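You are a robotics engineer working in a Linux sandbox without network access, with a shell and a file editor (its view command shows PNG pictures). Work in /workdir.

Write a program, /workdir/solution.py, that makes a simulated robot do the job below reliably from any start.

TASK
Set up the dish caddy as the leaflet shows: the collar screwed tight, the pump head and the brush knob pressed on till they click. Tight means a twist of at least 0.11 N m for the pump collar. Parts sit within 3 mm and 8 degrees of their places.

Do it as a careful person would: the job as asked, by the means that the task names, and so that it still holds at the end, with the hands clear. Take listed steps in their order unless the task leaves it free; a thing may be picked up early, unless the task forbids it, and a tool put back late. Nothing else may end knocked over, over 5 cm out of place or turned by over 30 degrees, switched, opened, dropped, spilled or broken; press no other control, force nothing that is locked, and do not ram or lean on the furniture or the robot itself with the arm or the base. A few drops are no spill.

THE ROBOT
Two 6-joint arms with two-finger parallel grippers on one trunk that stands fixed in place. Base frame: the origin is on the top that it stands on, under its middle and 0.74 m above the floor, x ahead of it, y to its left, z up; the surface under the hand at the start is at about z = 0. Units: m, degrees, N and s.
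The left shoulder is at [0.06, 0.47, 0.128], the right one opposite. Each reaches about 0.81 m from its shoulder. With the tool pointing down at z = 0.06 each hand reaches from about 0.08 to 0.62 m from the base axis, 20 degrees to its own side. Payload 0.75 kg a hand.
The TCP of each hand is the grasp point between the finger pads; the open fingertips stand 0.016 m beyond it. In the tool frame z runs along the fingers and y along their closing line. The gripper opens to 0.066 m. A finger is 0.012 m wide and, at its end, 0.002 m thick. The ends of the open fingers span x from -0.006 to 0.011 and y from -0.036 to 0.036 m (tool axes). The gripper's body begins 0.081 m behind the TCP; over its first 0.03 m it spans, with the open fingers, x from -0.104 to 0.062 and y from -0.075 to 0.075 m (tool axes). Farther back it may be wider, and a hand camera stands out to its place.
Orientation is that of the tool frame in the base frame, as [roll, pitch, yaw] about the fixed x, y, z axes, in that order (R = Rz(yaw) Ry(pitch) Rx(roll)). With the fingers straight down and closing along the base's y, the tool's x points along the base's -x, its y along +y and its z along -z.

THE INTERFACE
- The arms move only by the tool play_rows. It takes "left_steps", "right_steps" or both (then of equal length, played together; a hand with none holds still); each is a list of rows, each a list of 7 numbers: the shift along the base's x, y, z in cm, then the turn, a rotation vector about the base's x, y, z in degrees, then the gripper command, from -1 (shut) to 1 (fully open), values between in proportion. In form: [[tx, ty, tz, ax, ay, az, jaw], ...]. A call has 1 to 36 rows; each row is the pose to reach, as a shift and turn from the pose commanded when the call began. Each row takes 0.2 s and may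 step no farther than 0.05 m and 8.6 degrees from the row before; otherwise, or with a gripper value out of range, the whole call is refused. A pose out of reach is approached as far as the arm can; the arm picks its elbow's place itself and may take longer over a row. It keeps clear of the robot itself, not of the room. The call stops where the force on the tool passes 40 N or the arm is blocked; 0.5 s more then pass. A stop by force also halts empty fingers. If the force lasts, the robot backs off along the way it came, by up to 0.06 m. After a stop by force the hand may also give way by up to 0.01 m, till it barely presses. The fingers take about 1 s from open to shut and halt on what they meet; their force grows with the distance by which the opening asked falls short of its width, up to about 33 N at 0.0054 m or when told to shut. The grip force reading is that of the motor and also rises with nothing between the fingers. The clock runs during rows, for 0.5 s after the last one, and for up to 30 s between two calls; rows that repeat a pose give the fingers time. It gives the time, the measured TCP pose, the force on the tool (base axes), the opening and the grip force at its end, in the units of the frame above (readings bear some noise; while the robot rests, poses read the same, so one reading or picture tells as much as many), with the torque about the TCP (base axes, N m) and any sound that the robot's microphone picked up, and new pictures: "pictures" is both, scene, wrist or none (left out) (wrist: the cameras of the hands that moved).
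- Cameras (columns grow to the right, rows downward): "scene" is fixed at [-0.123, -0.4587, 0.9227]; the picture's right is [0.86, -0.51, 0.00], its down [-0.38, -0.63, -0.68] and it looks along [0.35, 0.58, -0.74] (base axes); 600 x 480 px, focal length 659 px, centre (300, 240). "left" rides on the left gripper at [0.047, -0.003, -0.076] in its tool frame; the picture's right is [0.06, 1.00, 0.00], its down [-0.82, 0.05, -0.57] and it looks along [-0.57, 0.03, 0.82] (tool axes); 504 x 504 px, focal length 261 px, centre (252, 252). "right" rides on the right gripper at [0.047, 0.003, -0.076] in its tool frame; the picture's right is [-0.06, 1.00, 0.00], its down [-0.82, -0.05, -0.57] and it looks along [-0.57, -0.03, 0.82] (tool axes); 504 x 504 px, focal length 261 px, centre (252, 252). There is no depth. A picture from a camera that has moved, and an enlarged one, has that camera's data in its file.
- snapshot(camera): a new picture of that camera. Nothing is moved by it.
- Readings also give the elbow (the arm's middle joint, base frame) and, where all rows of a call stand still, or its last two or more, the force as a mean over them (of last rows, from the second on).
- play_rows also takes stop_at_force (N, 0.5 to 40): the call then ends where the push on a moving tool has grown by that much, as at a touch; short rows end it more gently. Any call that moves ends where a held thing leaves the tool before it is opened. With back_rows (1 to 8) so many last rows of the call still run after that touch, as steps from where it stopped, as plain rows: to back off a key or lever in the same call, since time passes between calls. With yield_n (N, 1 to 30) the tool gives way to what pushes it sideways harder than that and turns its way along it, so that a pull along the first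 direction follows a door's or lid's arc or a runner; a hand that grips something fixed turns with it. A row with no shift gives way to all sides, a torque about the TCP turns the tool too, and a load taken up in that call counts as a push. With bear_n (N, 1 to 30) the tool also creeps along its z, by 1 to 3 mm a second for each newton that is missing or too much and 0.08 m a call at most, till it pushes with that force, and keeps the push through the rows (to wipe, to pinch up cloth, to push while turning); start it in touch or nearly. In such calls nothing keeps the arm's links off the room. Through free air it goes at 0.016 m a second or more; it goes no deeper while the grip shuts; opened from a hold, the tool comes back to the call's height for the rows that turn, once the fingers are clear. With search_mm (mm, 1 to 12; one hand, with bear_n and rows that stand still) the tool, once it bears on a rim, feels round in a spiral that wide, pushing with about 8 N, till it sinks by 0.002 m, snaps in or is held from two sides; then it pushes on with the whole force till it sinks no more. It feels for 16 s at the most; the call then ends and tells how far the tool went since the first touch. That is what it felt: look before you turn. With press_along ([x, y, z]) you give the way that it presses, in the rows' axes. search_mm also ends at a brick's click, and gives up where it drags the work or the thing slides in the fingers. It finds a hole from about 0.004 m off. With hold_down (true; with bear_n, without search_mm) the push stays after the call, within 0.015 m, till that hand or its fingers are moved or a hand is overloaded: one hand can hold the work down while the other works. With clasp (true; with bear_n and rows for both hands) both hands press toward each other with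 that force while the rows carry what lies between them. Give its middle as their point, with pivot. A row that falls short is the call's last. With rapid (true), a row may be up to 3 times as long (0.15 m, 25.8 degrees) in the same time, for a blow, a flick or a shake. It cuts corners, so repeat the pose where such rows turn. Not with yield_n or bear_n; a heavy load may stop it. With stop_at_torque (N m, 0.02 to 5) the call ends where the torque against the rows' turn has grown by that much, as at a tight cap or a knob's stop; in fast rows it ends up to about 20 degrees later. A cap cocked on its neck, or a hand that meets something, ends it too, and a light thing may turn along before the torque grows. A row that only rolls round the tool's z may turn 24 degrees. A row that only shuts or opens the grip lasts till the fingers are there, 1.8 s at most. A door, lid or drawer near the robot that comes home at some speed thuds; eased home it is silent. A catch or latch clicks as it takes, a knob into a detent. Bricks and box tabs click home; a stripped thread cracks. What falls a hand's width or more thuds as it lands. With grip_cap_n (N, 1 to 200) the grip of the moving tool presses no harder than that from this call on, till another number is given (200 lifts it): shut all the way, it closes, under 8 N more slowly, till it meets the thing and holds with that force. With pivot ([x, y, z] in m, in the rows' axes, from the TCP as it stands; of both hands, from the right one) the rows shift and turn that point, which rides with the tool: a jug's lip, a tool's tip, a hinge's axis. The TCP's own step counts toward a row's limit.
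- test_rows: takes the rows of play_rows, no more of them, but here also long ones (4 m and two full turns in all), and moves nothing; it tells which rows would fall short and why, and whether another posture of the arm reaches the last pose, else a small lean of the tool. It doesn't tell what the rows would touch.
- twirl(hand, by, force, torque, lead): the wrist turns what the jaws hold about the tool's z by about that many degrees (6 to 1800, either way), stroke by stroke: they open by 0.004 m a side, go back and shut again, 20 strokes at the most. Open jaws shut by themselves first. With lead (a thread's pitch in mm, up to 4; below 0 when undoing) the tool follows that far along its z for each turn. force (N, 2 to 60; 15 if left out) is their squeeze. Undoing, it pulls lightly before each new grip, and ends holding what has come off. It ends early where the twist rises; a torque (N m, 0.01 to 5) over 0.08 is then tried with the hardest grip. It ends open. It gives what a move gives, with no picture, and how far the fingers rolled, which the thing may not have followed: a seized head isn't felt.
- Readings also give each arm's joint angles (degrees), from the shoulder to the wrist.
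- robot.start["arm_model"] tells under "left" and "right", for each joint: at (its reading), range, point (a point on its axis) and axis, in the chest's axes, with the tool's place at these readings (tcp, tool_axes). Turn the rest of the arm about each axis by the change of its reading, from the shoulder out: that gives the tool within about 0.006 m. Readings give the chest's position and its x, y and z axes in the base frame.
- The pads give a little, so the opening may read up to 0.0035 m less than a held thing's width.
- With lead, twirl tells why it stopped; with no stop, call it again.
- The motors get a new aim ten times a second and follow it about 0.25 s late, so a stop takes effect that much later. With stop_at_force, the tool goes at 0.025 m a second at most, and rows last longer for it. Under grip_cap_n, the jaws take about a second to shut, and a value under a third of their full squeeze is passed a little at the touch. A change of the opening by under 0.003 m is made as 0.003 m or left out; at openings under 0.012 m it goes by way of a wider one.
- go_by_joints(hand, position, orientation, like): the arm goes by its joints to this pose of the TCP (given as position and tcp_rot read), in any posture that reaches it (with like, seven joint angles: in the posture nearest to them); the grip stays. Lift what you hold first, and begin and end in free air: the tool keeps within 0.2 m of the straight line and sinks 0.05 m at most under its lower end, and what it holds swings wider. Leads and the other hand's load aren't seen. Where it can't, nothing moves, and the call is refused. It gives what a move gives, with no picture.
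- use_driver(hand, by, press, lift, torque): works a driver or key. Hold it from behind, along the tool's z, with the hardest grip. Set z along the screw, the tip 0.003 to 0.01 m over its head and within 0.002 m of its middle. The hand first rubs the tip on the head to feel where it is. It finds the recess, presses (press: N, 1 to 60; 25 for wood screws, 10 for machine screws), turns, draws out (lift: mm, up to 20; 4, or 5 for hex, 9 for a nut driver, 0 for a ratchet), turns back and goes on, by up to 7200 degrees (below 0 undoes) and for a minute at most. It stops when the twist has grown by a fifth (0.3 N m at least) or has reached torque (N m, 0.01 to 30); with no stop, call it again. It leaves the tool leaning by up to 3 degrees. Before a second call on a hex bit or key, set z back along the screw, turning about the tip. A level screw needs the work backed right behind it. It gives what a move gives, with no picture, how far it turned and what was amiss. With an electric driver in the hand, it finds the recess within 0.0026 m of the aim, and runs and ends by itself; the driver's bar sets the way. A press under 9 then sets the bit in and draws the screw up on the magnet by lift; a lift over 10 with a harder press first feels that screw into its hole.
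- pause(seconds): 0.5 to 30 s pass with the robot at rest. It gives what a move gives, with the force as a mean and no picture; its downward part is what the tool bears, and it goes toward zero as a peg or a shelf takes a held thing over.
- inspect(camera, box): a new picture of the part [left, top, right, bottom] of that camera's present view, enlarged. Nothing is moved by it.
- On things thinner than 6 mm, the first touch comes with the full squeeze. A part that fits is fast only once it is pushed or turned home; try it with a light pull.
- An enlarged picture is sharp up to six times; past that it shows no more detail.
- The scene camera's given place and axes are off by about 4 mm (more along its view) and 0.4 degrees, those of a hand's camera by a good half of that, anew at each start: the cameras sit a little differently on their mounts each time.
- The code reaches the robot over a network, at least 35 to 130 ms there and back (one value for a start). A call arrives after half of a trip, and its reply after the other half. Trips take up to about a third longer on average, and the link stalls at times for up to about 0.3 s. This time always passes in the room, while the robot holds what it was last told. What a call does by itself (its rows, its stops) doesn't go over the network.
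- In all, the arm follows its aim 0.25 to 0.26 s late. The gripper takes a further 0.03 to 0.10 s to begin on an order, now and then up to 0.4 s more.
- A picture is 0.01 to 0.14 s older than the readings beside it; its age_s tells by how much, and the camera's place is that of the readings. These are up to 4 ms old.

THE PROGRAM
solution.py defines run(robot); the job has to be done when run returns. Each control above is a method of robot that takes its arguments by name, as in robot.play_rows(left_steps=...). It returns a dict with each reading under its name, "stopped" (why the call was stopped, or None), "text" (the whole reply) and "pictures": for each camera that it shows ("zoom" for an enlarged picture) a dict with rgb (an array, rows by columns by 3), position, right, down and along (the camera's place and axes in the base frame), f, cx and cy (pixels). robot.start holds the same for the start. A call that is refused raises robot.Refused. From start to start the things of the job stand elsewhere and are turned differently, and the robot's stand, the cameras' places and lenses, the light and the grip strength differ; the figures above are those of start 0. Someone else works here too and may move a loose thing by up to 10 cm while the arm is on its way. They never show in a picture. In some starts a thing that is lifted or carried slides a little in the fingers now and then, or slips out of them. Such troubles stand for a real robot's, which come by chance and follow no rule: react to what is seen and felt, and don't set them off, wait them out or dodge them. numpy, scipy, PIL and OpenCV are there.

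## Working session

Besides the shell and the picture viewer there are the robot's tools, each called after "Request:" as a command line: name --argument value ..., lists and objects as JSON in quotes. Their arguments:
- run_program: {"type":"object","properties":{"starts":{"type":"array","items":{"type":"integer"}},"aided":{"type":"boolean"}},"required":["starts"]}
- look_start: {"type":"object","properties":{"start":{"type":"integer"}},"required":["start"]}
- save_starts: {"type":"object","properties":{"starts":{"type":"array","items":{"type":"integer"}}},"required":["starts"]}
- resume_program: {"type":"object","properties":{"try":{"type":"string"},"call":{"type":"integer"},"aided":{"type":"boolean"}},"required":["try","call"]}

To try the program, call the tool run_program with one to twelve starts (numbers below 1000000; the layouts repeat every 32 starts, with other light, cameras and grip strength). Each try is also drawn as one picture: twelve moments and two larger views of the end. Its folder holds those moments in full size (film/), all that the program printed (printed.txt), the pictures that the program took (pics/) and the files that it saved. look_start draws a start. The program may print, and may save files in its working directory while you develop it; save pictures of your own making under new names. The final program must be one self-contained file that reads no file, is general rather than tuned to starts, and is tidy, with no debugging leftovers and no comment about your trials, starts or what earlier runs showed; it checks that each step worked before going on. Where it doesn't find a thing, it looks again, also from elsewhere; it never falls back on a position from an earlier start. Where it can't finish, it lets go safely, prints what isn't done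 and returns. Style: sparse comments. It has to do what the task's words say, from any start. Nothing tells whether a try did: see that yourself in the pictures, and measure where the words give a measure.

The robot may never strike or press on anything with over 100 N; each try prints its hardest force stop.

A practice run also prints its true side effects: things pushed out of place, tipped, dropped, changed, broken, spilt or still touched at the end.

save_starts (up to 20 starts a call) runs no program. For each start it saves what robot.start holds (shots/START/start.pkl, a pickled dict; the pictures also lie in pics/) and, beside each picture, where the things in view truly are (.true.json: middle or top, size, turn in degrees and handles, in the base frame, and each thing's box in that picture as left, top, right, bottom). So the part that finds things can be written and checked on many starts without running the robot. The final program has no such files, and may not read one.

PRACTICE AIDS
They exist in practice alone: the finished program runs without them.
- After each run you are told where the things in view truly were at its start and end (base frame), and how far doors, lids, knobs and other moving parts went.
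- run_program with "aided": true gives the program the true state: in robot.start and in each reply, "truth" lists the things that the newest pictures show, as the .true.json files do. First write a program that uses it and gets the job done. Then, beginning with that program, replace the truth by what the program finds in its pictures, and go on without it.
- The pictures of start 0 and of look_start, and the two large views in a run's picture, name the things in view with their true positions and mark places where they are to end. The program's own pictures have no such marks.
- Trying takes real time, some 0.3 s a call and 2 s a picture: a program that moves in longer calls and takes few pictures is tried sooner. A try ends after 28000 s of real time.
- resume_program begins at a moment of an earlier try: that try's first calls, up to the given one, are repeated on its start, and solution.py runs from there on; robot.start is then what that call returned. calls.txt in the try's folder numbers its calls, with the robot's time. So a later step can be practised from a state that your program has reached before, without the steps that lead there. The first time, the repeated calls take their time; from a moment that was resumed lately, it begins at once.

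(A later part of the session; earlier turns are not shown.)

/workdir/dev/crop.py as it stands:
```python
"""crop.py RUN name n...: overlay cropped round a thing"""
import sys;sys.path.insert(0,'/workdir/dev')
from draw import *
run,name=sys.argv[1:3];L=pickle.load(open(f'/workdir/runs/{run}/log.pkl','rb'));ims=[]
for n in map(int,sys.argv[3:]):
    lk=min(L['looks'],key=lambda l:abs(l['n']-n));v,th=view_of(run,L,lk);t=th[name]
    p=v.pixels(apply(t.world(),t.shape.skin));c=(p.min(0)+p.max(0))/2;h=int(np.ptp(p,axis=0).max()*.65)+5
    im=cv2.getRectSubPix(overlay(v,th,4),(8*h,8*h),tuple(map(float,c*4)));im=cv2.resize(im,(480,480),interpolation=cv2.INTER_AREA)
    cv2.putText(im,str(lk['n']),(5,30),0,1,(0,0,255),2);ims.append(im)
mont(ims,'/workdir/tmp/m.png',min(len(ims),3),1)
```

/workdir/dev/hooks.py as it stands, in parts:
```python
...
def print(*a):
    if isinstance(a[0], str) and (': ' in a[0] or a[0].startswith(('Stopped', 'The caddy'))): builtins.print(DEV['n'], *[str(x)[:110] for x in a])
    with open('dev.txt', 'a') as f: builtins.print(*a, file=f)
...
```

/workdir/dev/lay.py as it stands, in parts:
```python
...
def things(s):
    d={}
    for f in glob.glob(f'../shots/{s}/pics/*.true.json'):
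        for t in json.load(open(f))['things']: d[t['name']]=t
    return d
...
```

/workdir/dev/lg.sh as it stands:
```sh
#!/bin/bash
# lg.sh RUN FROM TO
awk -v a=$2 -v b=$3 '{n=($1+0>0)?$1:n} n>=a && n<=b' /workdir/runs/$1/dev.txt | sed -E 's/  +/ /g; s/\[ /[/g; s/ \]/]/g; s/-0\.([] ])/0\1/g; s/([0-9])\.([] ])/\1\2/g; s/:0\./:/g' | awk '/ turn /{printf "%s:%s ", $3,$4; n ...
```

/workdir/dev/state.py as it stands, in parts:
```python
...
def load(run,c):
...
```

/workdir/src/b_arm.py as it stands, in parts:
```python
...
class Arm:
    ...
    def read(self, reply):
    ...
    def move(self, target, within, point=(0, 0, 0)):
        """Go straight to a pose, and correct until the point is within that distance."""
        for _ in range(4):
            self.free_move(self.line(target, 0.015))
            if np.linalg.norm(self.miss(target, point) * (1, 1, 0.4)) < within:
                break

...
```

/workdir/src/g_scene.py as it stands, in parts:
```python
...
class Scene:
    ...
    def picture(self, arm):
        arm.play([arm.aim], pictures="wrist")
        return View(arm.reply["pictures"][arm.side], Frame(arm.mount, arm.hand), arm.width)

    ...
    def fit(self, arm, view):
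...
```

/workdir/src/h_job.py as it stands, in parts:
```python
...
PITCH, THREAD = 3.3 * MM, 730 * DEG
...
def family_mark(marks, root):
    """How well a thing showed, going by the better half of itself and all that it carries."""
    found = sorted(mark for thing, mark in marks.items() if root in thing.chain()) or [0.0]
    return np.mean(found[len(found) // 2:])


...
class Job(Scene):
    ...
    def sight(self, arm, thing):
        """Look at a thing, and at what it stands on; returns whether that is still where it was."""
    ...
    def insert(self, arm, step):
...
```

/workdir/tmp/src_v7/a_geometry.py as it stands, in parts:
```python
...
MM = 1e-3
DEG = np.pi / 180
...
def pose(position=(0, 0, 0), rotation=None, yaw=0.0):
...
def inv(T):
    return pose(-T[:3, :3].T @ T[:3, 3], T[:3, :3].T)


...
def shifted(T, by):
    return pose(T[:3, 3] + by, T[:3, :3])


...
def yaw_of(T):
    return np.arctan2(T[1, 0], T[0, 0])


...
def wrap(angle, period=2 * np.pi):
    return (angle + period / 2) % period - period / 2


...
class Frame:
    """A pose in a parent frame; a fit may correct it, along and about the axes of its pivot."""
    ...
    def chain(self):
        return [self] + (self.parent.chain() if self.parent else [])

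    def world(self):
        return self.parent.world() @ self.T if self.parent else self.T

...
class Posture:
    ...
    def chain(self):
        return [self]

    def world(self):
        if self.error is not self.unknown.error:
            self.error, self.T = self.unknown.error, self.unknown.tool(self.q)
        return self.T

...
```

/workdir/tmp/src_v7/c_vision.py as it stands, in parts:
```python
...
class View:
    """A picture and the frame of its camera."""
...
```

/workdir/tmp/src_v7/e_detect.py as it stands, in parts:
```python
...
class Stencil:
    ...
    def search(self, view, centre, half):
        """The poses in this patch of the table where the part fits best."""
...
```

View /workdir/tmp/m.png

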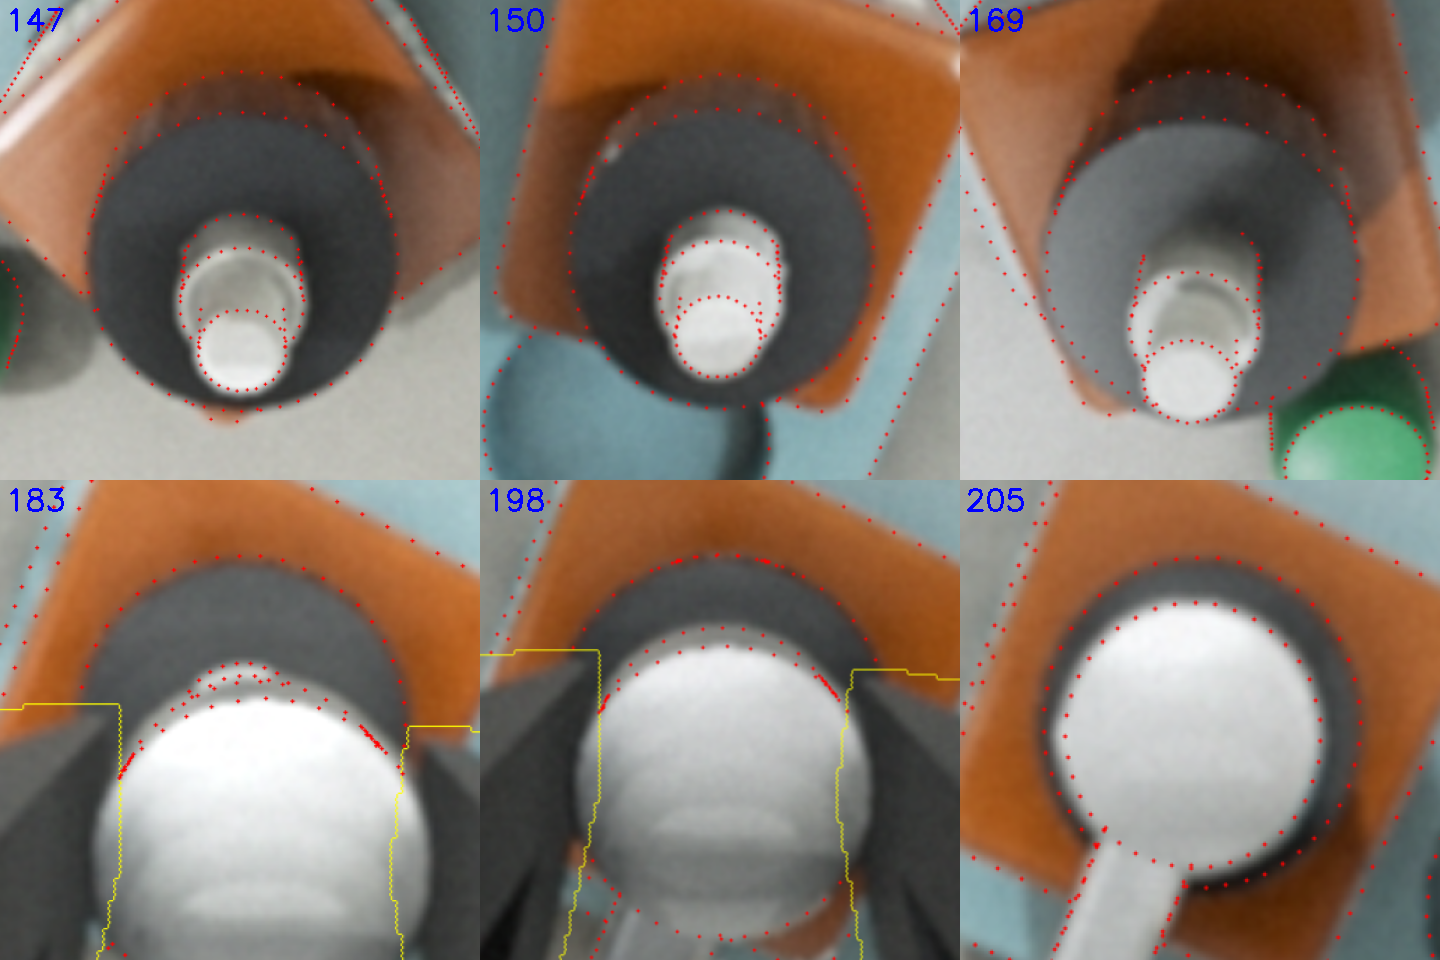

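```bash
cd /workdir/dev; python3 draw.py 035_start205 316 322 326 331 343 352; cp ../tmp/m.png ../tmp/m1.png; python3 crop.py 035_start205 basket 316 322 326 331 347 352; for r in ../runs/0{30,35}_start*; do grep " turn " $r/dev.txt | tail -1 | awk '{printf "%s ", $3}'; done; echo; for r in ../runs/0{30,35}_start*; do grep "sits? collar" $r/dev.txt | tail -1 | awk '{printf "%s/%s/%s ", $4,$5,$6}'; done; echo;  for r in ../runs/0{30,35}_start*; do grep "sits? basket" $r/dev.txt | awk '{printf "%s/%s/%s ", $4,$5,$6}'; done
```

```text
729 738 735 744 732 732 732 735 729 729 732 735 732 729 726 729 738 729 216 732 735 744 735 729 
80/80/1 73/70/1 72/71/1 72/70/1 73/73/1 80/75/2 72/75/2 80/78/1 83/81/1 80/79/1 74/64/1 75/72/1 77/76/1 87/82/1 68/64/1 70/67/1 77/74/1 73/78/2 47/60/5 77/73/1 64/63/1 67/65/1 75/71/1 86/81/1 
89/70/1 78/60/4 72/54/7 87/85/0 81/80/0 81/80/0 78/79/1 79/77/1 89/89/0 89/80/1 91/87/0 95/95/0 88/68/1 88/57/7 87/87/0 90/90/0 80/67/1 89/89/0 34/22/5 32/28/5 49/59/6 81/81/0 77/76/0 76/49/5 82/82/0 74/75/0 
```

View /workdir/tmp/m.png

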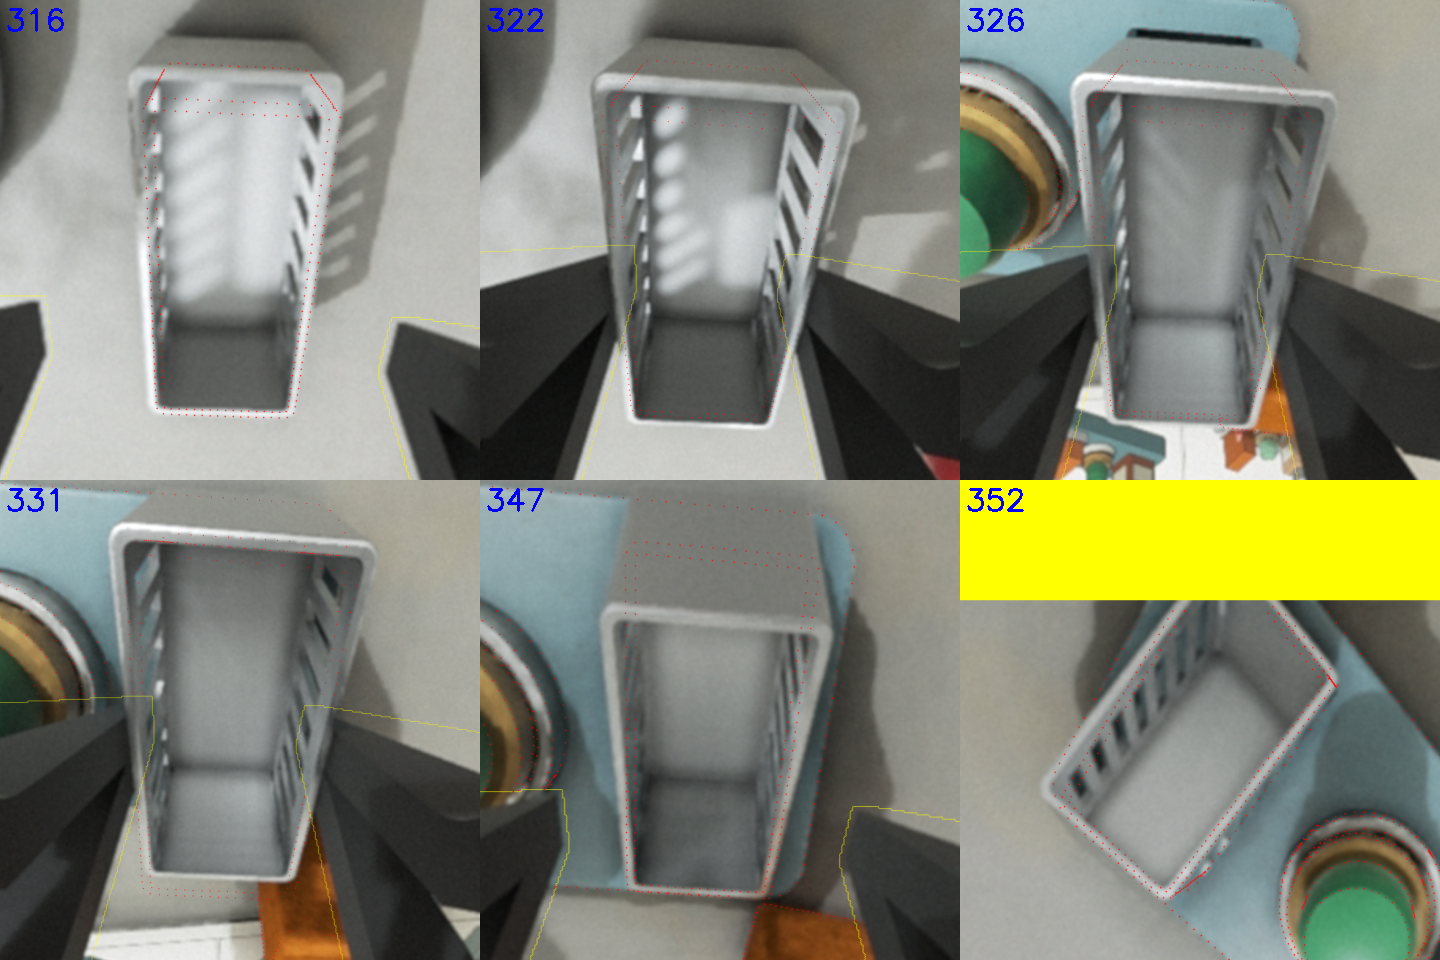

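```bash
cd /workdir/dev; sh lg.sh 035_start204 290 420 150 | grep -v "maybe\|down"
```

```text
290 press 10.0 [0.9 -1.1 0] [6.4 -2.4 19.8]
291 SOUND heard snap
291 press 12.0 [0.3 -0.8 -0.9] [7.4 -3.3 19.4]
294 look caddy:81 cup:74 head:51 brush:83 knob:77 bottle:72 basket:60 [0 0 0.1 -0.3 0.1 0.1] held err [0.1 0.5 0.1] tilt 0.5/1
294 offer 0.5 [-0.1 -0.2 0.1]
296 opened 65.8 aside -0.5
298 look caddy:78 collar:82 cup:72 head:58 brush:84 knob:77 bottle:62 basket:83 [0.3 0.1 -0.2 -0.1 -0.2 0] 
298 sits? knob 79 35 3 [0 0.6 0.1 0 -0.2 0]
298 misfit knob 44
298 plan basket [0.9 90 270 0]
300 look sponge:69 basket:86 [-0.1 -0.1 0.1 0.2 0 0] 
305 gripped 37.4 12.2
306 look sponge:71 basket:77 [-0.2 0.1 0.5 0.1 0 0] 
306 in hand [-0.1 0.1 0 -0.2 0.1 0.1]
308 STOPPED stopped in row 11 (left hand): the held thing left the tool; the commanded pose is now the measured one
308 SOUND heard thud
basket: stopped in row 11 (left hand): the held thing left the tool; the commanded pose is now the measured one
318 found basket 59 [375.9 25]
basket: the arm falls short
329 found basket 62 [376.1 24.9]
336 poses 2:54 2:51 2:49 3:47 1:45 3:45 2:45 2:44
336 relay? 9.7 5.7 left [360 300]
336 plan basket [0.7 180 180 6]
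338 look caddy:1.00 sponge:57 basket:64 [0 0.1 1.1 0 0.1 0] 
349 gripped 41.8 12.4
basket: the grip missed it
358 found basket 69 [373.3 25.5]
365 poses 2:58 2:58 2:58 3:52 3:51 3:45 2:45 2:42
365 relay? 13.1 5.8 left [360 300]
365 plan basket [0.8 0 0 0]
368 look caddy:83 collar:66 cup:76 brush:73 knob:62 bottle:52 basket:65 [-0.2 0 0.7 0.2 -0.1 0] 
377 gripped 44.4 12.8
378 look caddy:82 cup:78 brush:75 knob:60 basket:67 [0 0 -0.1 0 -0.1 0] held err [0.1 0.4 5] tilt 0.3/89
378 in hand [-0.4 -0.9 1 -0.4 0.3 0.3]
381 look holder:79 basket:55 [0 0.1 -0.1 0 0 0] 
381 slide 56 66 [0 0 0 0 0 0]
386 look holder:99 basket:58 [0.1 0 0 0 0 0] 
386 offer 4.0 [1 -0.4 0.4]
388 look holder:1.00 basket:58 [0 0 0 0 0 0] 
388 offer 4.0 [0.3 0.3 0.2]
391 look basket:47 [0 0 0 0 0 0] 
391 slide 49 67 [-0.2 -0.3 -1.3 -0.7 1.6 0.1]
391 rests at -0.1 1.1
393 opened 66.0 aside 0.2
394 plan basket [2.2 0 0 -24]
396 look holder:96 basket:73 [0.1 0 0 0 0 0] 
402 gripped 45.3 13.1
403 look basket:66 [0 0 0 0 0 0] 
403 in hand [-0.9 -0.3 -1.2 0 0.1 -0.5]
407 look caddy:82 cup:76 head:35 brush:78 knob:32 pump:59 bottle:52 basket:65 [-0.1 0 -0.1 0 0.2 0] held err [5.7 -3.7 -14.9] tilt 3.0/92
407 slide 69 79 [0 0 0 0 0 0]
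412 look caddy:92 collar:71 head:79 pump:76 bottle:16 basket:61 [0 0 0 0 0.1 0] held err [5.3 -3.5 -14.8] tilt 0.3/90
412 offer 4.0 [1.8 -0.7 -0.8]
415 look caddy:90 collar:77 head:79 pump:66 bottle:15 basket:61 [0.3 0 0.2 0 0 0] held err [4.2 -3.2 -15.8] tilt 0.6/90
415 offer 4.0 [0.3 -0.1 -0.8]
418 look caddy:92 collar:70 head:72 pump:76 bottle:09 basket:59 [0.2 -0.1 0.2 0 0 0] held err [3.3 -4 -15.2] tilt 0.6/90
418 slide 61 71 [0 0 0 0 0 0]
418 rests at -0.3 -0.2
420 opened 66.0 aside 0.2
```

```bash
cd /workdir/dev; sh lg.sh 035_start204 421 765 140 | grep -v "maybe\|down\|offer" | sed -E 's/(caddy|knob|cup|brush|bottle|head|holder|collar|pump):[0-9]+ //g'
```

```text
421 plan basket [2.9 0 0 -30]
424 look basket:50 [0 0.1 -1 -0.1 0.2 -0.1] 
424 found basket 42 [300.8 279.2]
424 look basket:50 [0.2 0 -0.8 -0.1 0.2 0] 
431 gripped 37.4 15.9
432 look caddy:1.00 basket:46 [0.2 -0.1 0 0 0 0] held err [3.9 -2.8 -15.6] tilt 1.3/90
432 in hand [-1.9 -0.2 0.4 -0.7 1.6 0]
436 look basket:31 [0 0 0.1 0.1 0.1 -0.1] held err [-0.7 -1 -1.3] tilt 2.2/176
436 slide 40 56 [-0.2 -0.1 -2.1 0.1 -2.8 0.1]
441 look basket:56 [-0.1 0 -0.1 0 0.1 0] held err [0.2 0 0.2] tilt 0.7/179
446 look basket:57 [0.4 0.1 0.1 0 0.1 0] 
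449 look basket:58 [0.3 0.2 0.1 0 0 0] 
449 slide 55 65 [0 0 0 0 0 0]
449 rests at -0.6 -0.6
451 opened 66.0 aside -0.2
459 found basket 67 [299.5 278.4]
466 poses 3:79 3:78 3:73 2:57 0:56 0:56 0:55 2:48
466 plan basket [2.1 0 0 -24]
469 look basket:87 [-0.5 0.1 1.1 0 0 0] 
478 gripped 37.4 12.5
479 look basket:72 [0 0 0 0 0 0] 
479 in hand [0.3 -0.1 -0.5 0 -0.4 0.5]
483 look basket:66 [-0.1 -0.1 -0.2 0 0.1 -0.1] held err [-3.5 -5.1 -14.7] tilt 3.7/89
483 slide 73 89 [0 -0.1 -0.4 0.1 0 0.1]
488 look basket:89 [0.1 0 0 0 0 0] held err [-3.6 -4.2 -14.9] tilt 0.4/90
491 look basket:67 [-0.3 0 -0.1 0 0 0.1] held err [-3.9 -3.5 -14.8] tilt 0.5/90
491 slide 69 85 [-0.1 -0.1 -0.3 -0.1 -0.6 0.2]
491 rests at -0.6 0.3
493 opened 66.0 aside -0.0
494 plan basket [3.5 0 0 -30]
497 look basket:75 [-0.2 0.1 0.4 -0.1 0 -0.1] 
507 gripped 37.4 11.9
508 look basket:40 [-0.3 0 0.4 0 0 0] held err [-4.2 -6.2 -14.8] tilt 1.3/90
508 in hand [-0.7 -0.4 -0.3 -0.9 -0.8 0.4]
511 look basket:56 [0 0 0.1 0.1 0.1 -0.1] held err [0.6 -0.2 0.2] tilt 2.2/2
511 slide 58 68 [0 0 0 0 0 0]
516 look basket:55 [0.3 -0.1 0 0 0 0] held err [0.1 0 -0.9] tilt 0.8/1
521 look basket:55 [0 0 0 0 0.2 0] held err [0.4 -0.1 0.3] tilt 0.2/0
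524 look basket:53 [0.2 0 0.2 0 0 0] 
524 slide 52 62 [0 0 0 0 0 0]
524 rests at -1.0 -1.4
526 opened 66.0 aside -0.1
534 found basket 74 [300 279]
541 poses 0:85 0:85 0:85 3:71 3:71 3:70 2:59 2:59
541 plan basket [0.8 90 270 -6]
544 look basket:89 [-0.1 -0.1 0.2 0 0 0] 
549 gripped 37.4 12.2
550 look basket:76 [0 0 0 0 0 0] 
550 in hand [0.6 -1.7 -0.7 -0.8 -0.9 0.2]
554 look basket:82 [-0.1 0 0.1 0 0 0] held err [-0.1 0.2 0.1] tilt 2.7/3
554 slide 84 94 [0 0 0 0 0 0]
559 look basket:82 [0 0 0.2 -0.1 0 0] held err [0.5 -0.2 0] tilt 0.1/0
564 look basket:84 [0 0 0.1 -0.1 0 0] held err [-0.2 -0.5 -0.3] tilt 0.2/0
569 look basket:78 [0 0 -0.3 0 0 0] held err [0.1 -0.1 0.1] tilt 0.3/0
569 slide 81 91 [0 0 0 0 0 0]
569 rests at -0.3 0.1
571 opened 48.4 aside -0.4
573 look basket:90 [0 0 0.3 -0.1 0 0] 
573 sits? basket 89 89 0 [-0.3 0.5 0.1 -0.1 -0.3 0]
573 misfit basket 0
573 relay? inf 2.4 right [160 0]
585 gauged 3 of 3 [95, 92, 95]
585 plan sponge [0.4 270 90 0]
587 look sponge:91 [0.1 0 0.9 0 -0.1 0] 
596 gripped 18.7 4.7
597 look sponge:79 [0 0 0 0 0 0] 
597 in hand [-0.2 1.1 -1.3 0.4 0.2 -0.1]
600 look sponge:83 [0 0 0 0 0 0] 
600 slide 83 93 [0 0 0 0 0 0]
603 look sponge:82 [0 0 0 0 0 0] 
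606 look sponge:89 [0 0 0 0 0 0] 
606 slide 89 99 [0 0 0 0 0 0]
606 rests at 0.1 -0.1
608 opened 60.5 aside 0.3
611 plan sponge [0.2 90 90 12]
613 look sponge:93 [0.1 0.1 0.7 -0.1 0.2 0] 
622 gripped 18.9 4.0
623 look sponge:88 [0 0 0 0 0 0] 
623 in hand [0.1 0.2 0.8 0.4 0 0.1]
626 look sponge:69 basket:79 [0.1 0 -0.1 0 -0.2 0] held err [-0.1 1.1 0.2] tilt 2.1/2
626 slide 69 79 [0 0 0 0 0 0]
631 look sponge:77 basket:86 [-0.1 0 -0.2 -0.1 -0.2 0] held err [-0.4 0.3 -0.3] tilt 0.1/1
640 look sponge:41 basket:81 [-0.1 0 -0.2 0 0 0] held err [-0.2 0 -8.9] tilt 0.9/0
640 slide 44 60 [-2.4 0.6 -9.3 -0.3 1.7 -1.3]
640 rests at -8.6 0.7
645 look sponge:49 basket:86 [0 0 -0.2 0.1 -0.1 0] held err [-0.4 0 -1.5] tilt 2.0/0
650 look sponge:52 basket:85 [0 0 -0.2 0 -0.1 0] held err [-0.1 0.7 -1.1] tilt 1.1/0
655 look sponge:53 basket:87 [0 0 -0.1 0.1 -0.1 0] held err [0 0.1 -1.5] tilt 0.8/0
660 look sponge:55 basket:85 [0 0 -0.2 0 -0.1 0] held err [0.1 0.1 -1.4] tilt 0.7/0
662 opened 27.3 aside -0.8
664 look sponge:04 basket:16 [-0.1 0 0.6 0 -0.1 0] 
664 sits? sponge 12 10 5 [0 0 0 0 0 0]
667 look sponge:15 basket:12 [0 0 0 0.2 0 0] 
667 sits? sponge 16 16 5 [0 0 0 0 0 0]
670 look sponge:16 basket:17 [-0.1 0 -0.1 -0.1 -0.1 0] 
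670 sits? sponge 16 14 5 [0 0 0 0 0 0]
sponge: it doesn't sit right
671 plan sponge [0.4 90 90 12]
673 look sponge:13 basket:16 [0.1 0 0.3 0 0 0] 
684 gripped 18.7 4.3
685 look sponge:51 basket:60 [-0.1 0.1 -0.3 0.1 -0.1 0] held err [-0.6 0.6 -4.3] tilt 0.5/1
685 in hand [0.4 -1.1 4.9 -0.3 0 -0.6]
688 look sponge:57 basket:80 [0 0 0 0.1 -0.2 0] held err [-1 1.1 -4.5] tilt 1.0/2
688 slide 59 77 [-0.9 0.4 -4.6 -0.4 -0.5 -0.7]
sponge: it has slid in the fingers
692 look sponge:85 basket:84 [0 0 -0.1 0 -0.1 0] held err [-0.4 1 0.2] tilt 0.4/0
692 slide 85 95 [0 0 0 0 0 0]
697 look sponge:84 basket:81 [-0.1 0 -0.1 0 -0.1 0] held err [-0.5 0.7 0.5] tilt 0.9/1
702 look sponge:85 basket:81 [0 0 -0.1 0 -0.1 0] held err [-0.3 0.7 0.5] tilt 1.0/1
707 look sponge:84 basket:79 [0 0 0.1 0 0 0] held err [-1.2 0.9 0.2] tilt 0.9/1
712 look sponge:86 basket:76 [0.1 0 0 0 0 0] held err [-1.1 1.7 0.4] tilt 0.8/1
717 look sponge:50 basket:81 [-0.1 0 0 0 0 0] held err [-1.3 1.2 -10] tilt 1.5/0
717 slide 53 63 [0 0 0 0 0 0]
717 rests at -9.8 -10.0
719 opened 60.1 aside 0.6
720 plan sponge [0.7 90 270 6]
722 look sponge:92 basket:83 [-0.1 0.1 0.2 0 -0.2 0] 
730 gripped 18.9 4.1
731 look sponge:81 basket:87 [0 0 0 0.1 0 0] held err [-1 0.4 0.5] tilt 1.5/2
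731 in hand [0.4 -4.1 -0.7 -0.3 -0.3 -0.1]
735 look sponge:78 basket:85 [0 0 0 0 -0.2 0] held err [0.1 0.1 0.4] tilt 4.1/4
735 slide 81 91 [0 0 0 0 0 0]
740 look sponge:79 basket:85 [0 0 0.1 0 -0.2 0] held err [-0.4 0.1 0] tilt 0.4/1
745 look sponge:79 basket:83 [0 0 0.2 0 -0.2 0] held err [-0.6 -0.6 0.2] tilt 0.4/1
753 look sponge:58 basket:87 [0 0 0 0.1 -0.1 0] held err [0 0.4 -0.7] tilt 0.9/0
753 slide 67 77 [0.3 0 -0.6 -0.9 0.2 -0.3]
753 rests at -0.8 -0.1
757 look sponge:82 basket:87 [0 0 -0.2 0.1 -0.1 0] held err [-0.4 -0.3 0.3] tilt 0.2/0
759 opened 60.3 aside 1.0
761 look sponge:75 basket:81 [0 0 0.3 0 -0.2 0] 
761 sits? sponge 76 56 6 [1 -0.7 0.3 -0.2 0 -0.1]
763 look sponge:88 basket:90 [-0.1 0 0.2 0 0 0] 
763 misfit sponge 36
The caddy is set up.
cpu 150 calls 765 time 1623.1
```

```bash
cd /workdir/dev
cat > t37.py <<'E'
import glob,re,collections,pickle,numpy as np,sys
np.set_printoptions(precision=1, suppress=True, linewidth=200)
runs=[r for p in sys.argv[1:] for r in sorted(glob.glob(f'../runs/{p}_start*'))]
S=collections.defaultdict(list);R=collections.defaultdict(list);H=[]
for r in runs:
    try: L=open(r+'/dev.txt').read().splitlines()
    except: continue
    cur=None
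    for l in L:
        w=l.split()
        if len(w)>2 and w[1]=='plan': cur=w[2]
        if len(w)>2 and w[1]=='sits?': S[w[2]].append((int(w[3]),int(w[4]),int(w[5]),r[-12:],w[0]))
        if len(w)>2 and w[1]=='rests': R[cur].append((float(w[3]),float(w[4])))
        if len(w)>2 and w[1]=='look':
            m=re.search(r'\[([^\]]*)\]',l);H.append((np.array(m.group(1).split(),float),r[-12:],w[0],' '.join(w[2:4])))
for k,v in S.items():
    a=np.array([x[:3] for x in v]);print(k,len(v),np.percentile(a[:,0],[5,25,50]),'low:',[f'{x[0]}/{x[1]}/{x[2]}@{x[3][-3:]}' for x in v if x[0]<56 or (x[2]>=4 and x[1]>x[0])])
for k,v in R.items():
    a=np.array(v);print(k,len(a),'reached',np.percentile(a[:,0],[0,5,25,50,75,95]),'after',np.percentile(a[:,1],[0,5,50,95]),'accepted high',np.sort(a.max(1)[(a.max(1)>3)&(a.max(1)<13)]))
h=np.array([x[0] for x in H]);n=np.linalg.norm(h[:,:3],axis=1);print(len(h),np.percentile(n,[50,90,99,99.9]));print([(x[1][-3:],x[2],x[3],float(x[0][2])) for x,k in zip(H,n) if k>2.2])
E
python3 t37.py 023 030 032 033 035
```

```text
bottle 38 [62.9 71.2 75. ] low: []
pump 38 [56.5 64.2 71. ] low: ['60/66/4@121', '60/68/4@123', '65/73/4@126', '65/74/4@163', '54/62/4@205', '49/54/4@206']
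collar 76 [68. 73. 76.] low: ['47/60/5@205']
head 38 [54.7 61.2 66. ] low: ['55/64/4@103', '49/48/1@117', '55/63/3@118', '62/75/4@169', '75/81/4@173', '65/77/4@205', '53/65/4@206']
cup 38 [75.7 81.  84. ] low: []
brush 42 [62.  68.5 75.5] low: ['55/64/11@103', '77/92/6@119', '62/81/5@174']
knob 45 [64.4 73.  77. ] low: ['73/75/4@130', '68/77/13@162', '74/84/16@169', '64/65/7@180', '72/79/4@180', '76/77/4@193', '52/62/5@201']
basket 38 [46.8 78.2 83. ] low: ['34/22/5@205', '32/28/5@205', '49/59/6@205']
sponge 50 [13.8 60.  74. ] low: ['51/56/4@174', '12/10/5@204', '16/16/5@204', '16/14/5@204', '24/23/5@205', '12/11/5@205', '9/7/5@205', '37/40/28@205', '31/23/5@205', '21/24/5@205', '55/51/4@220']
bottle 38 reached [-1.7 -1.4 -0.7 -0.4 -0.1  0.2] after [-1.7 -0.9  0.1  0.6] accepted high []
pump 38 reached [-1.8 -1.2 -0.7 -0.3 -0.1  0.6] after [-2.  -1.4  0.   0.6] accepted high []
collar 38 reached [-1.  -0.9 -0.5 -0.2 -0.1  0.5] after [-1.  -0.7 -0.2  0.2] accepted high []
head 42 reached [-0.8 -0.4  0.3  1.9  4.   8.7] after [-4.9 -0.5  2.2  9.3] accepted high [ 3.1  3.5  3.7  4.   4.1  4.2  4.3  4.4  4.5  4.7  5.   7.2  9.4 10.2 10.2]
cup 40 reached [-1.8 -0.8 -0.2  0.1  0.2  0.6] after [-1.  -0.5  0.1  0.6] accepted high []
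brush 39 reached [-1.2 -0.7 -0.5 -0.2  0.   0.4] after [-1.  -0.8 -0.2  0.5] accepted high []
knob 49 reached [-1.8 -0.3  0.2  0.6  1.2  7.5] after [-1.7 -0.2  0.7  7.5] accepted high [7.1 7.2 7.5 7.5 7.6 8.6]
basket 44 reached [-3.1 -1.  -0.4 -0.2  0.2  0.7] after [-2.5 -0.7  0.4  1.6] accepted high [4.8 7.3]
sponge 43 reached [-9.8 -8.1 -1.2 -0.5 -0.1  9.6] after [-10.   -0.9  -0.1  10. ] accepted high [ 8.1 10.4]
2747 [0.2 0.7 1.7 3.6]
[('160', '221', 'caddy:0.83 cup:0.88', 3.1), ('160', '232', 'caddy:0.79 cup:0.81', 4.3), ('160', '243', 'caddy:0.78 cup:0.69', 2.2), ('160', '384', 'caddy:0.86 sponge:0.89', 2.3), ('180', '250', 'cup:0.41 holder:0.62', -2.1), ('180', '259', 'cup:0.88 holder:0.63', 2.3), ('205', '316', 'basket:0.52 [-0.5', -5.5), ('205', '316', 'basket:0.49 [-0.5', -4.4)]
```

```bash
cd /workdir; sed -n 1,213p src/c_vision.py; cat dev/state.py
```

```text
from a_geometry import *  #dev


# ------------------------------------------------------------------ vision

FINGER_OUTLINE = np.array([[15.0, 15.4, -15], [8.7, 1.6, 16.5], [8.7, 0, 16.5],
                           [-1.2, 0, 16.6], [-21.9, 5.8, -40]]) * MM
FINGER_BULK = np.array([[-1.2, 0, 16.6], [8.7, 0, 16.5], [8.7, 1.7, 16.5], [-1.2, 1.7, 16.6],
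                        [-23, 5.5, -42], [22, 5.5, -42], [20, 27, -42], [-23, 27, -42],
                        [-22, 5.5, -65], [26, 5.5, -52], [26, 34, -42], [26, 90, -52]]) * MM


def grid(centre, half, cell, z):
    x, y = (c + np.arange(-round(h / cell), round(h / cell) + 1) * cell for c, h in zip(centre, half))
    return np.stack(np.meshgrid(x, y, [z]), axis=-1)[:, :, 0]


class View:
    """A picture and the frame of its camera."""

    def __init__(self, picture, camera, opening=None):
        self.rgb, self.f, self.camera = picture["rgb"], picture["f"], camera
        self.centre = np.array([picture["cx"], picture["cy"]]) - 0.5
        self.image = cv2.GaussianBlur(self.rgb.astype(np.float32), (0, 0), 0.6)
        self.opening, self.range = opening, 1.6 if opening is None else 0.62
        self.clear = np.ones(self.rgb.shape[:2], np.uint8)
        if opening is not None:
            self.mask_fingers()
        self.grey = self.table_grey()
        self.glare = cv2.erode(self.image.min(axis=2), np.ones((5, 5))) > 232

    def mask_fingers(self):
        self.clear[:] = 1
        for side in (1, -1):
            corners = (FINGER_BULK + (0, self.opening / 2, 0)) * (1, side, 1)
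            pixels = self.project(apply(inv(self.camera.T), corners))
            cv2.fillConvexPoly(self.clear, cv2.convexHull(np.round(pixels).astype(np.int32)), 0)
        margin = 2 * int(1.5 + self.f / 260) + 1
        self.clear = cv2.erode(self.clear, np.ones((margin, margin), np.uint8))

    def project(self, points):
        return points[..., :2] / np.maximum(points[..., 2:], 1e-3) * self.f + self.centre

    def pixels(self, points):
        return self.project(apply(inv(self.camera.world()), points))

    def shows(self, pixels):
        h, w = self.clear.shape
        x, y = np.moveaxis(np.round(np.clip(pixels, 0, (w - 1, h - 1))).astype(int), -1, 0)
        return (x > 2) & (y > 2) & (x < w - 3) & (y < h - 3) & (self.clear[y, x] > 0)

    def dazzled(self, pixels):
        return self.glare[tuple(np.round(pixels).astype(int).T[::-1])]

    def sample(self, pixels):
        pixels = pixels.astype(np.float32)
        return cv2.remap(self.image, pixels[..., 0], pixels[..., 1], cv2.INTER_CUBIC,
                         borderMode=cv2.BORDER_REPLICATE)

    def colours(self, pixels):
        """Chroma and log brightness, taken against the grey of the table."""
        colour = np.maximum(self.sample(pixels) + 4, 1) / (self.grey + 4)
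        total = colour.sum(axis=-1, keepdims=True)
        return np.concatenate([-np.diff(colour, axis=-1) / total, np.log(total / 3)], axis=-1)

    def table_grey(self):
        pixels = self.pixels(grid((0.22, 0.2), (0.24, 0.36), 0.008, 0.0)).reshape(-1, 2)
        colour = self.sample(pixels[None])[0][self.shows(pixels)]
        colour = colour[(np.ptp(colour, axis=1) < 0.2 * colour.max(axis=1)) & (colour.max(axis=1) > 70)]
        return np.median(colour, axis=0) if len(colour) > 20 else np.array([150.0, 148, 140])

    def normals(self, T, edges):
        pixels = self.project(apply(T, edges[:, :3]))
        along = unit(self.project(apply(T, edges[:, :3] + edges[:, 3:6] * 1e-4)) - pixels)
        return pixels, np.c_[along[:, 1], -along[:, 0]]

    def slopes(self, pixels, normal, offsets):
        """The change of colour across each edge sample, at these offsets along its normal."""
        line = pixels[:, None] + normal[:, None] * offsets[None, :, None]
        along = np.c_[-normal[:, 1], normal[:, 0]][:, None]
        profile = sum(self.sample(line + k * along) for k in (-1.2, 0, 1.2)) / 3
        return profile[:, 2:] - profile[:, :-2], profile[:, 1:-1]


def peak(strength, score, offsets):
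    """Place and height of the best local maximum in each row."""
    is_peak = (strength[:, 1:-1] >= strength[:, :-2]) & (strength[:, 1:-1] > strength[:, 2:])
    score = score[:, 1:-1] * is_peak
    k, rows = score.argmax(axis=1) + 1, np.arange(len(score))
    a, b, c = strength[rows, k - 1], strength[rows, k], strength[rows, k + 1]
    place = offsets[k] + np.clip(0.25 * (a - c) / np.minimum(a - 2 * b + c, -1e-6), -0.25, 0.25)
    return place, b * (score.max(axis=1) > 0)


class Match:
    """Edge samples of a frame, each with the line in the picture that it should lie on."""

    def __init__(self, view, frame, edges, targets, normal, weight):
        self.view, self.frame, self.points, self.possible = view, frame, edges[:, :3], edges[:, 6].sum()
        self.targets, self.normal, self.weight = targets, normal, weight

    def residuals(self):
        in_camera = apply(inv(self.view.camera.world()) @ self.frame.world(), self.points)
        return np.sum((self.view.project(in_camera) - self.targets) * self.normal, axis=1), in_camera

    def linearise(self, columns, size):
        error, p = self.residuals()
        slope = np.c_[self.normal, -np.sum(self.normal * p[:, :2], axis=1) / p[:, 2]] * self.view.f / p[:, 2:]
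        J = np.zeros((len(error), size))
        for sign, frame in ((1, self.frame), (-1, self.view.camera)):
            for link in frame.chain():
                if link.unknown in columns:
                    T = inv(link.world()) @ self.view.camera.world()
                    push = slope @ T[:3, :3].T
                    J[:, columns[link.unknown]] += sign * np.c_[push, np.cross(apply(T, p), push)] @ link.sensitivity()
        return error, J

    def support(self):
        """The weight of the samples that lie on an edge in the picture."""
        return np.sum(self.weight * np.exp(-(self.residuals()[0] / 0.8) ** 2))


def mark_of(matches):
    """The share of the expected edges that the pictures bear out."""
    return sum(match.support() for match in matches) / (sum(match.possible for match in matches) or 1.0)


def uncovered(points, eye, things):
    free = np.ones(len(points), bool)
    for thing in things:
        local = inv(thing.world())
        free[free] = ~thing.shape.hides(apply(local, points[free]), apply(local, eye))
    return free


def visible_edges(view, thing, others):
    T, eye = thing.world(), view.camera.world()[:3, 3]
    edges = thing.shape.edges(apply(inv(T), eye))
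    in_camera = apply(inv(view.camera.world()) @ T, edges[:, :3])
    edges = edges[view.shows(view.project(in_camera)) & (in_camera[:, 2] > 0.02)]
    return edges[uncovered(apply(T, edges[:, :3]), eye, dict.fromkeys([thing, *others]))]


def match_edges(view, frame, edges, reach):
    pixels, normal = view.normals(inv(view.camera.world()) @ frame.world(), edges)
    offsets = np.arange(-np.ceil(reach) - 1, np.ceil(reach) + 1.01, 0.5)
    strength = np.linalg.norm(view.slopes(pixels, normal, offsets)[0], axis=2)
    offsets = offsets[1:-1]
    place, height = peak(strength, np.sqrt(strength) * np.exp(-(offsets / reach) ** 2), offsets)
    targets = pixels + normal * place[:, None]
    weight = edges[:, 6] * np.clip((height - 2) / 10, 0, 1) * view.shows(targets)
    return Match(view, frame, edges, targets, normal, weight)


def solve(matches, priors, scale, rounds=2):
    """Correct the unknowns, each given with its prior mean and spread, so that the matches agree."""
    stiffness = np.concatenate([sigma for _, sigma in priors.values()]) ** -2.0
    ends = np.cumsum([0] + [len(sigma) for _, sigma in priors.values()])
    columns = {unknown: slice(a, b) for unknown, a, b in zip(priors, ends, ends[1:])}
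    for _ in range(rounds):
        H = np.diag(stiffness)
        b = stiffness * np.concatenate([unknown.deviation(mean) for unknown, (mean, _) in priors.items()])
        for match in matches:
            error, J = match.linearise(columns, len(b))
            weight = match.weight / (1 + (error / scale) ** 2) ** 2
            H += J.T @ (J * weight[:, None])
            b += J.T @ (weight * error)
        step = np.linalg.solve(H, -b)
        for unknown, column in columns.items():
            unknown.correct(step[column])


def refine(sightings, priors, reaches):
    """Fit edges given as (view, frame, samples), narrowing the search step by step."""
    for reach in reaches:
        matches = [match_edges(view, frame, edges, reach) for view, frame, edges in sightings]
        solve(matches, priors, reach / 2)
    return matches


def placement(picture):
    axes = np.array([picture["right"], picture["down"], picture["along"]]).T
    return pose(picture["position"], Rotation.from_matrix(axes).as_matrix())


def finger_edges(opening):
    """The fingers' outline, directed so that the normals point off the fingers."""
    edges = []
    for side in (1, -1):
        a, b, _, _, e = corners = (FINGER_OUTLINE + (0, opening / 2, 0)) * (1, side, 1)
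        for start, end, n in ((b, a, 14), (corners[3], corners[2], 6), (e, corners[3], 20)):
            edges.append(segment(start + (end - start) * 0.06, end - (end - start) * 0.06, n)
                         * [1, 1, 1, side, side, side, 1])
    return np.vstack(edges)


def find_mount(pictures, nominal):
    """Where the camera sits on the hand, from the fingers in (picture, opening) pairs."""
    hand = Frame(np.eye(4))
    camera = Frame(nominal, hand)
    views = [(View(picture, camera), finger_edges(opening)) for picture, opening in pictures]
    for reach in (16, 10, 6, 3, 2, 2):
        matches = []
        for view, edges in views:
            pixels, normal = view.normals(inv(camera.T), edges)
            offsets = np.arange(-reach - 1, reach + 1.01, 0.5)
            slope, colour = view.slopes(pixels, normal, offsets)
            rise = slope.mean(axis=2) * (colour.mean(axis=2) - slope.mean(axis=2) / 2 < 120)
            place, height = peak(rise, np.maximum(rise, 0), offsets[1:-1])
            matches.append(Match(view, hand, edges, pixels + normal * place[:, None], normal,
                                 np.clip(height / 25, 0, 1) ** 2))
        solve(matches, {camera: (nominal, spread(4, 4, 0.45, 0.45))}, max(0.5, reach * 0.3), 3)
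    return camera.T
import sys,pickle;sys.path.insert(0,'/workdir/dev')
from draw import *
import h_job,g_scene
from h_job import *
h_job.dev_note=g_scene.dev_note=lambda *a:print(*a)
def load(run,c):
    L=pickle.load(open(f'/workdir/runs/{run}/log.pkl','rb'));st=L['states'][c];start=L['calls'][0][2]
    job=Job(type('R',(),dict(start=start)))
    for arm,d in zip(job.arms,st['arms']):
        arm.error,arm.mount,arm.opening=d['error'],d['mount'],d['opening'];arm.read(L['calls'][c-(L['n']-len(L['calls'])+1)][2])
    job.things={n:Thing(pose_by_no(n,st.get('parts',{}).get(n,0)),T) for n,(T,p) in st['things'].items()}
    for n,(T,p) in st['things'].items(): job.things[n].parent=job.things.get(p) or (job.left.hand if p else None);job.things[n].home=st['homes'][n]
    job.leaflets=[leaflet_fixture(T[0,3]-.0965,T[1,3]) for T in st['fix'][3:]]
    return job,L
```

```bash
cd /workdir/dev; cat > t38.py <<'E'
"""offline sight() robustness: perturb the thing before the first close look"""
import sys,collections;sys.path.insert(0,'/workdir/dev')
from state import *
h_job.dev_note=g_scene.dev_note=lambda *a:None
g_scene.dev_look=lambda *a:None
rng=np.random.default_rng(0);res=collections.defaultdict(list)
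N=int(sys.argv[1]);runs=[r.split('/')[-1] for p in sys.argv[2:] for r in sorted(glob.glob(f'../runs/{p}*'))]
for run in runs:
    lines=[l.split() for l in open(f'../runs/{run}/dev.txt')];cur=None;todo=[];seen=set()
    for w in lines:
        if len(w)>2 and w[1]=='plan': cur=w[2]
        elif len(w)>2 and w[1]=='look' and cur:
            if cur not in seen: todo.append((cur,int(w[0])))
            seen.add(cur);cur=None
    job,L=load(run,todo[0][1])
    for name,n in todo:
        lk=[l for l in L['looks'] if l['n']==n][-1]
        if lk['side']!='left': continue
        job,L=load(run,n);arm=job.left;pic=picture(run,L,n);root=job.things[name].chain()[-1]
        ref=inv(lk['hand'])@lk['things'][root.name];T0={k:t.T for k,t in job.things.items()}
        if run.endswith('205') and name=='basket': ref=None
        def fake(arm): return View(pic,Frame(arm.mount,arm.hand),arm.width)
        job.picture=fake;job.search_for=lambda name:None
        for k in range(N):
            for kk,t in job.things.items(): t.T=T0[kk]
            arm.hand.T=np.eye(4);a=rng.uniform(0,7);r=rng.uniform(2,11)*MM
            root.T=shifted(T0[root.name]@pose(yaw=rng.normal()*3*DEG),(r*np.cos(a),r*np.sin(a),0))
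            view,ok=job.sight(arm,job.things[name]);got=inv(arm.hand.world())@root.T;res_h=np.linalg.norm(arm.hand.T[:3,3])/MM
            m=family_mark(job.fit(arm,view),root)
            if ref is None: print('205 basket',ok,round(m,2),root.T[:2,3]/MM,arm.hand.T[:3,3]/MM);continue
            e=np.linalg.norm((got-ref)[:3,3])/MM;dy=abs(wrap(yaw_of(inv(ref)@got),2*np.pi/root.part.symmetry))/DEG if root.part.symmetry else 0
            res[name].append((ok,e,dy,m,res_h,lk['marks'].get(root,0) or lk['marks'].get(root.name,0)))
for k,v in res.items():
    a=np.array(v,float);bad=(a[:,0]>0)&((a[:,1]>2.5)|(a[:,2]>4));good=(a[:,0]>0)&~bad
    print(k,len(a),'refused',int((a[:,0]==0).sum()),'wrong',int(bad.sum()),'good marks',np.percentile(a[good,3],[0,10,50])*100,[f'e{x[1]:.0f} y{x[2]:.0f} m{100*x[3]:.0f}/{100*x[5]:.0f} h{x[4]:.1f}' for x in a[bad]][:12])
E
time python3 t38.py 4 035
```

```text
205 basket False 0.76 [ 99.03 -43.61] [0.08 0.   0.78]
205 basket True 0.76 [ 99.01 -43.61] [ 0.08 -0.01  0.78]
205 basket True 0.76 [ 99.   -43.66] [ 0.02 -0.02  0.78]
205 basket True 0.76 [ 99.03 -43.61] [0.08 0.   0.78]
bottle 48 refused 1 wrong 1 good marks [70.01 72.14 77.14] ['e3 y1 m58/74 h1.5']
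pump 48 refused 0 wrong 0 good marks [71.8  76.85 81.58] []
collar 48 refused 0 wrong 0 good marks [69.6  71.59 78.91] []
head 48 refused 0 wrong 0 good marks [55.57 63.51 70.13] []
cup 48 refused 4 wrong 0 good marks [74.16 80.61 88.1 ] []
brush 48 refused 0 wrong 0 good marks [68.56 82.22 87.78] []
knob 48 refused 0 wrong 0 good marks [74.34 76.28 84.5 ] []
basket 44 refused 0 wrong 6 good marks [52.08 75.3  82.32] ['e3 y0 m58/85 h0.6', 'e9 y0 m57/86 h0.4', 'e3 y0 m49/83 h1.9', 'e3 y0 m49/83 h2.1', 'e3 y0 m48/83 h1.9', 'e7 y0 m55/89 h4.9']
sponge 44 refused 0 wrong 1 good marks [79.48 87.15 90.52] ['e3 y0 m91/91 h0.8']
real	1m52.536s
user	1m47.799s
sys	0m0.344s
```

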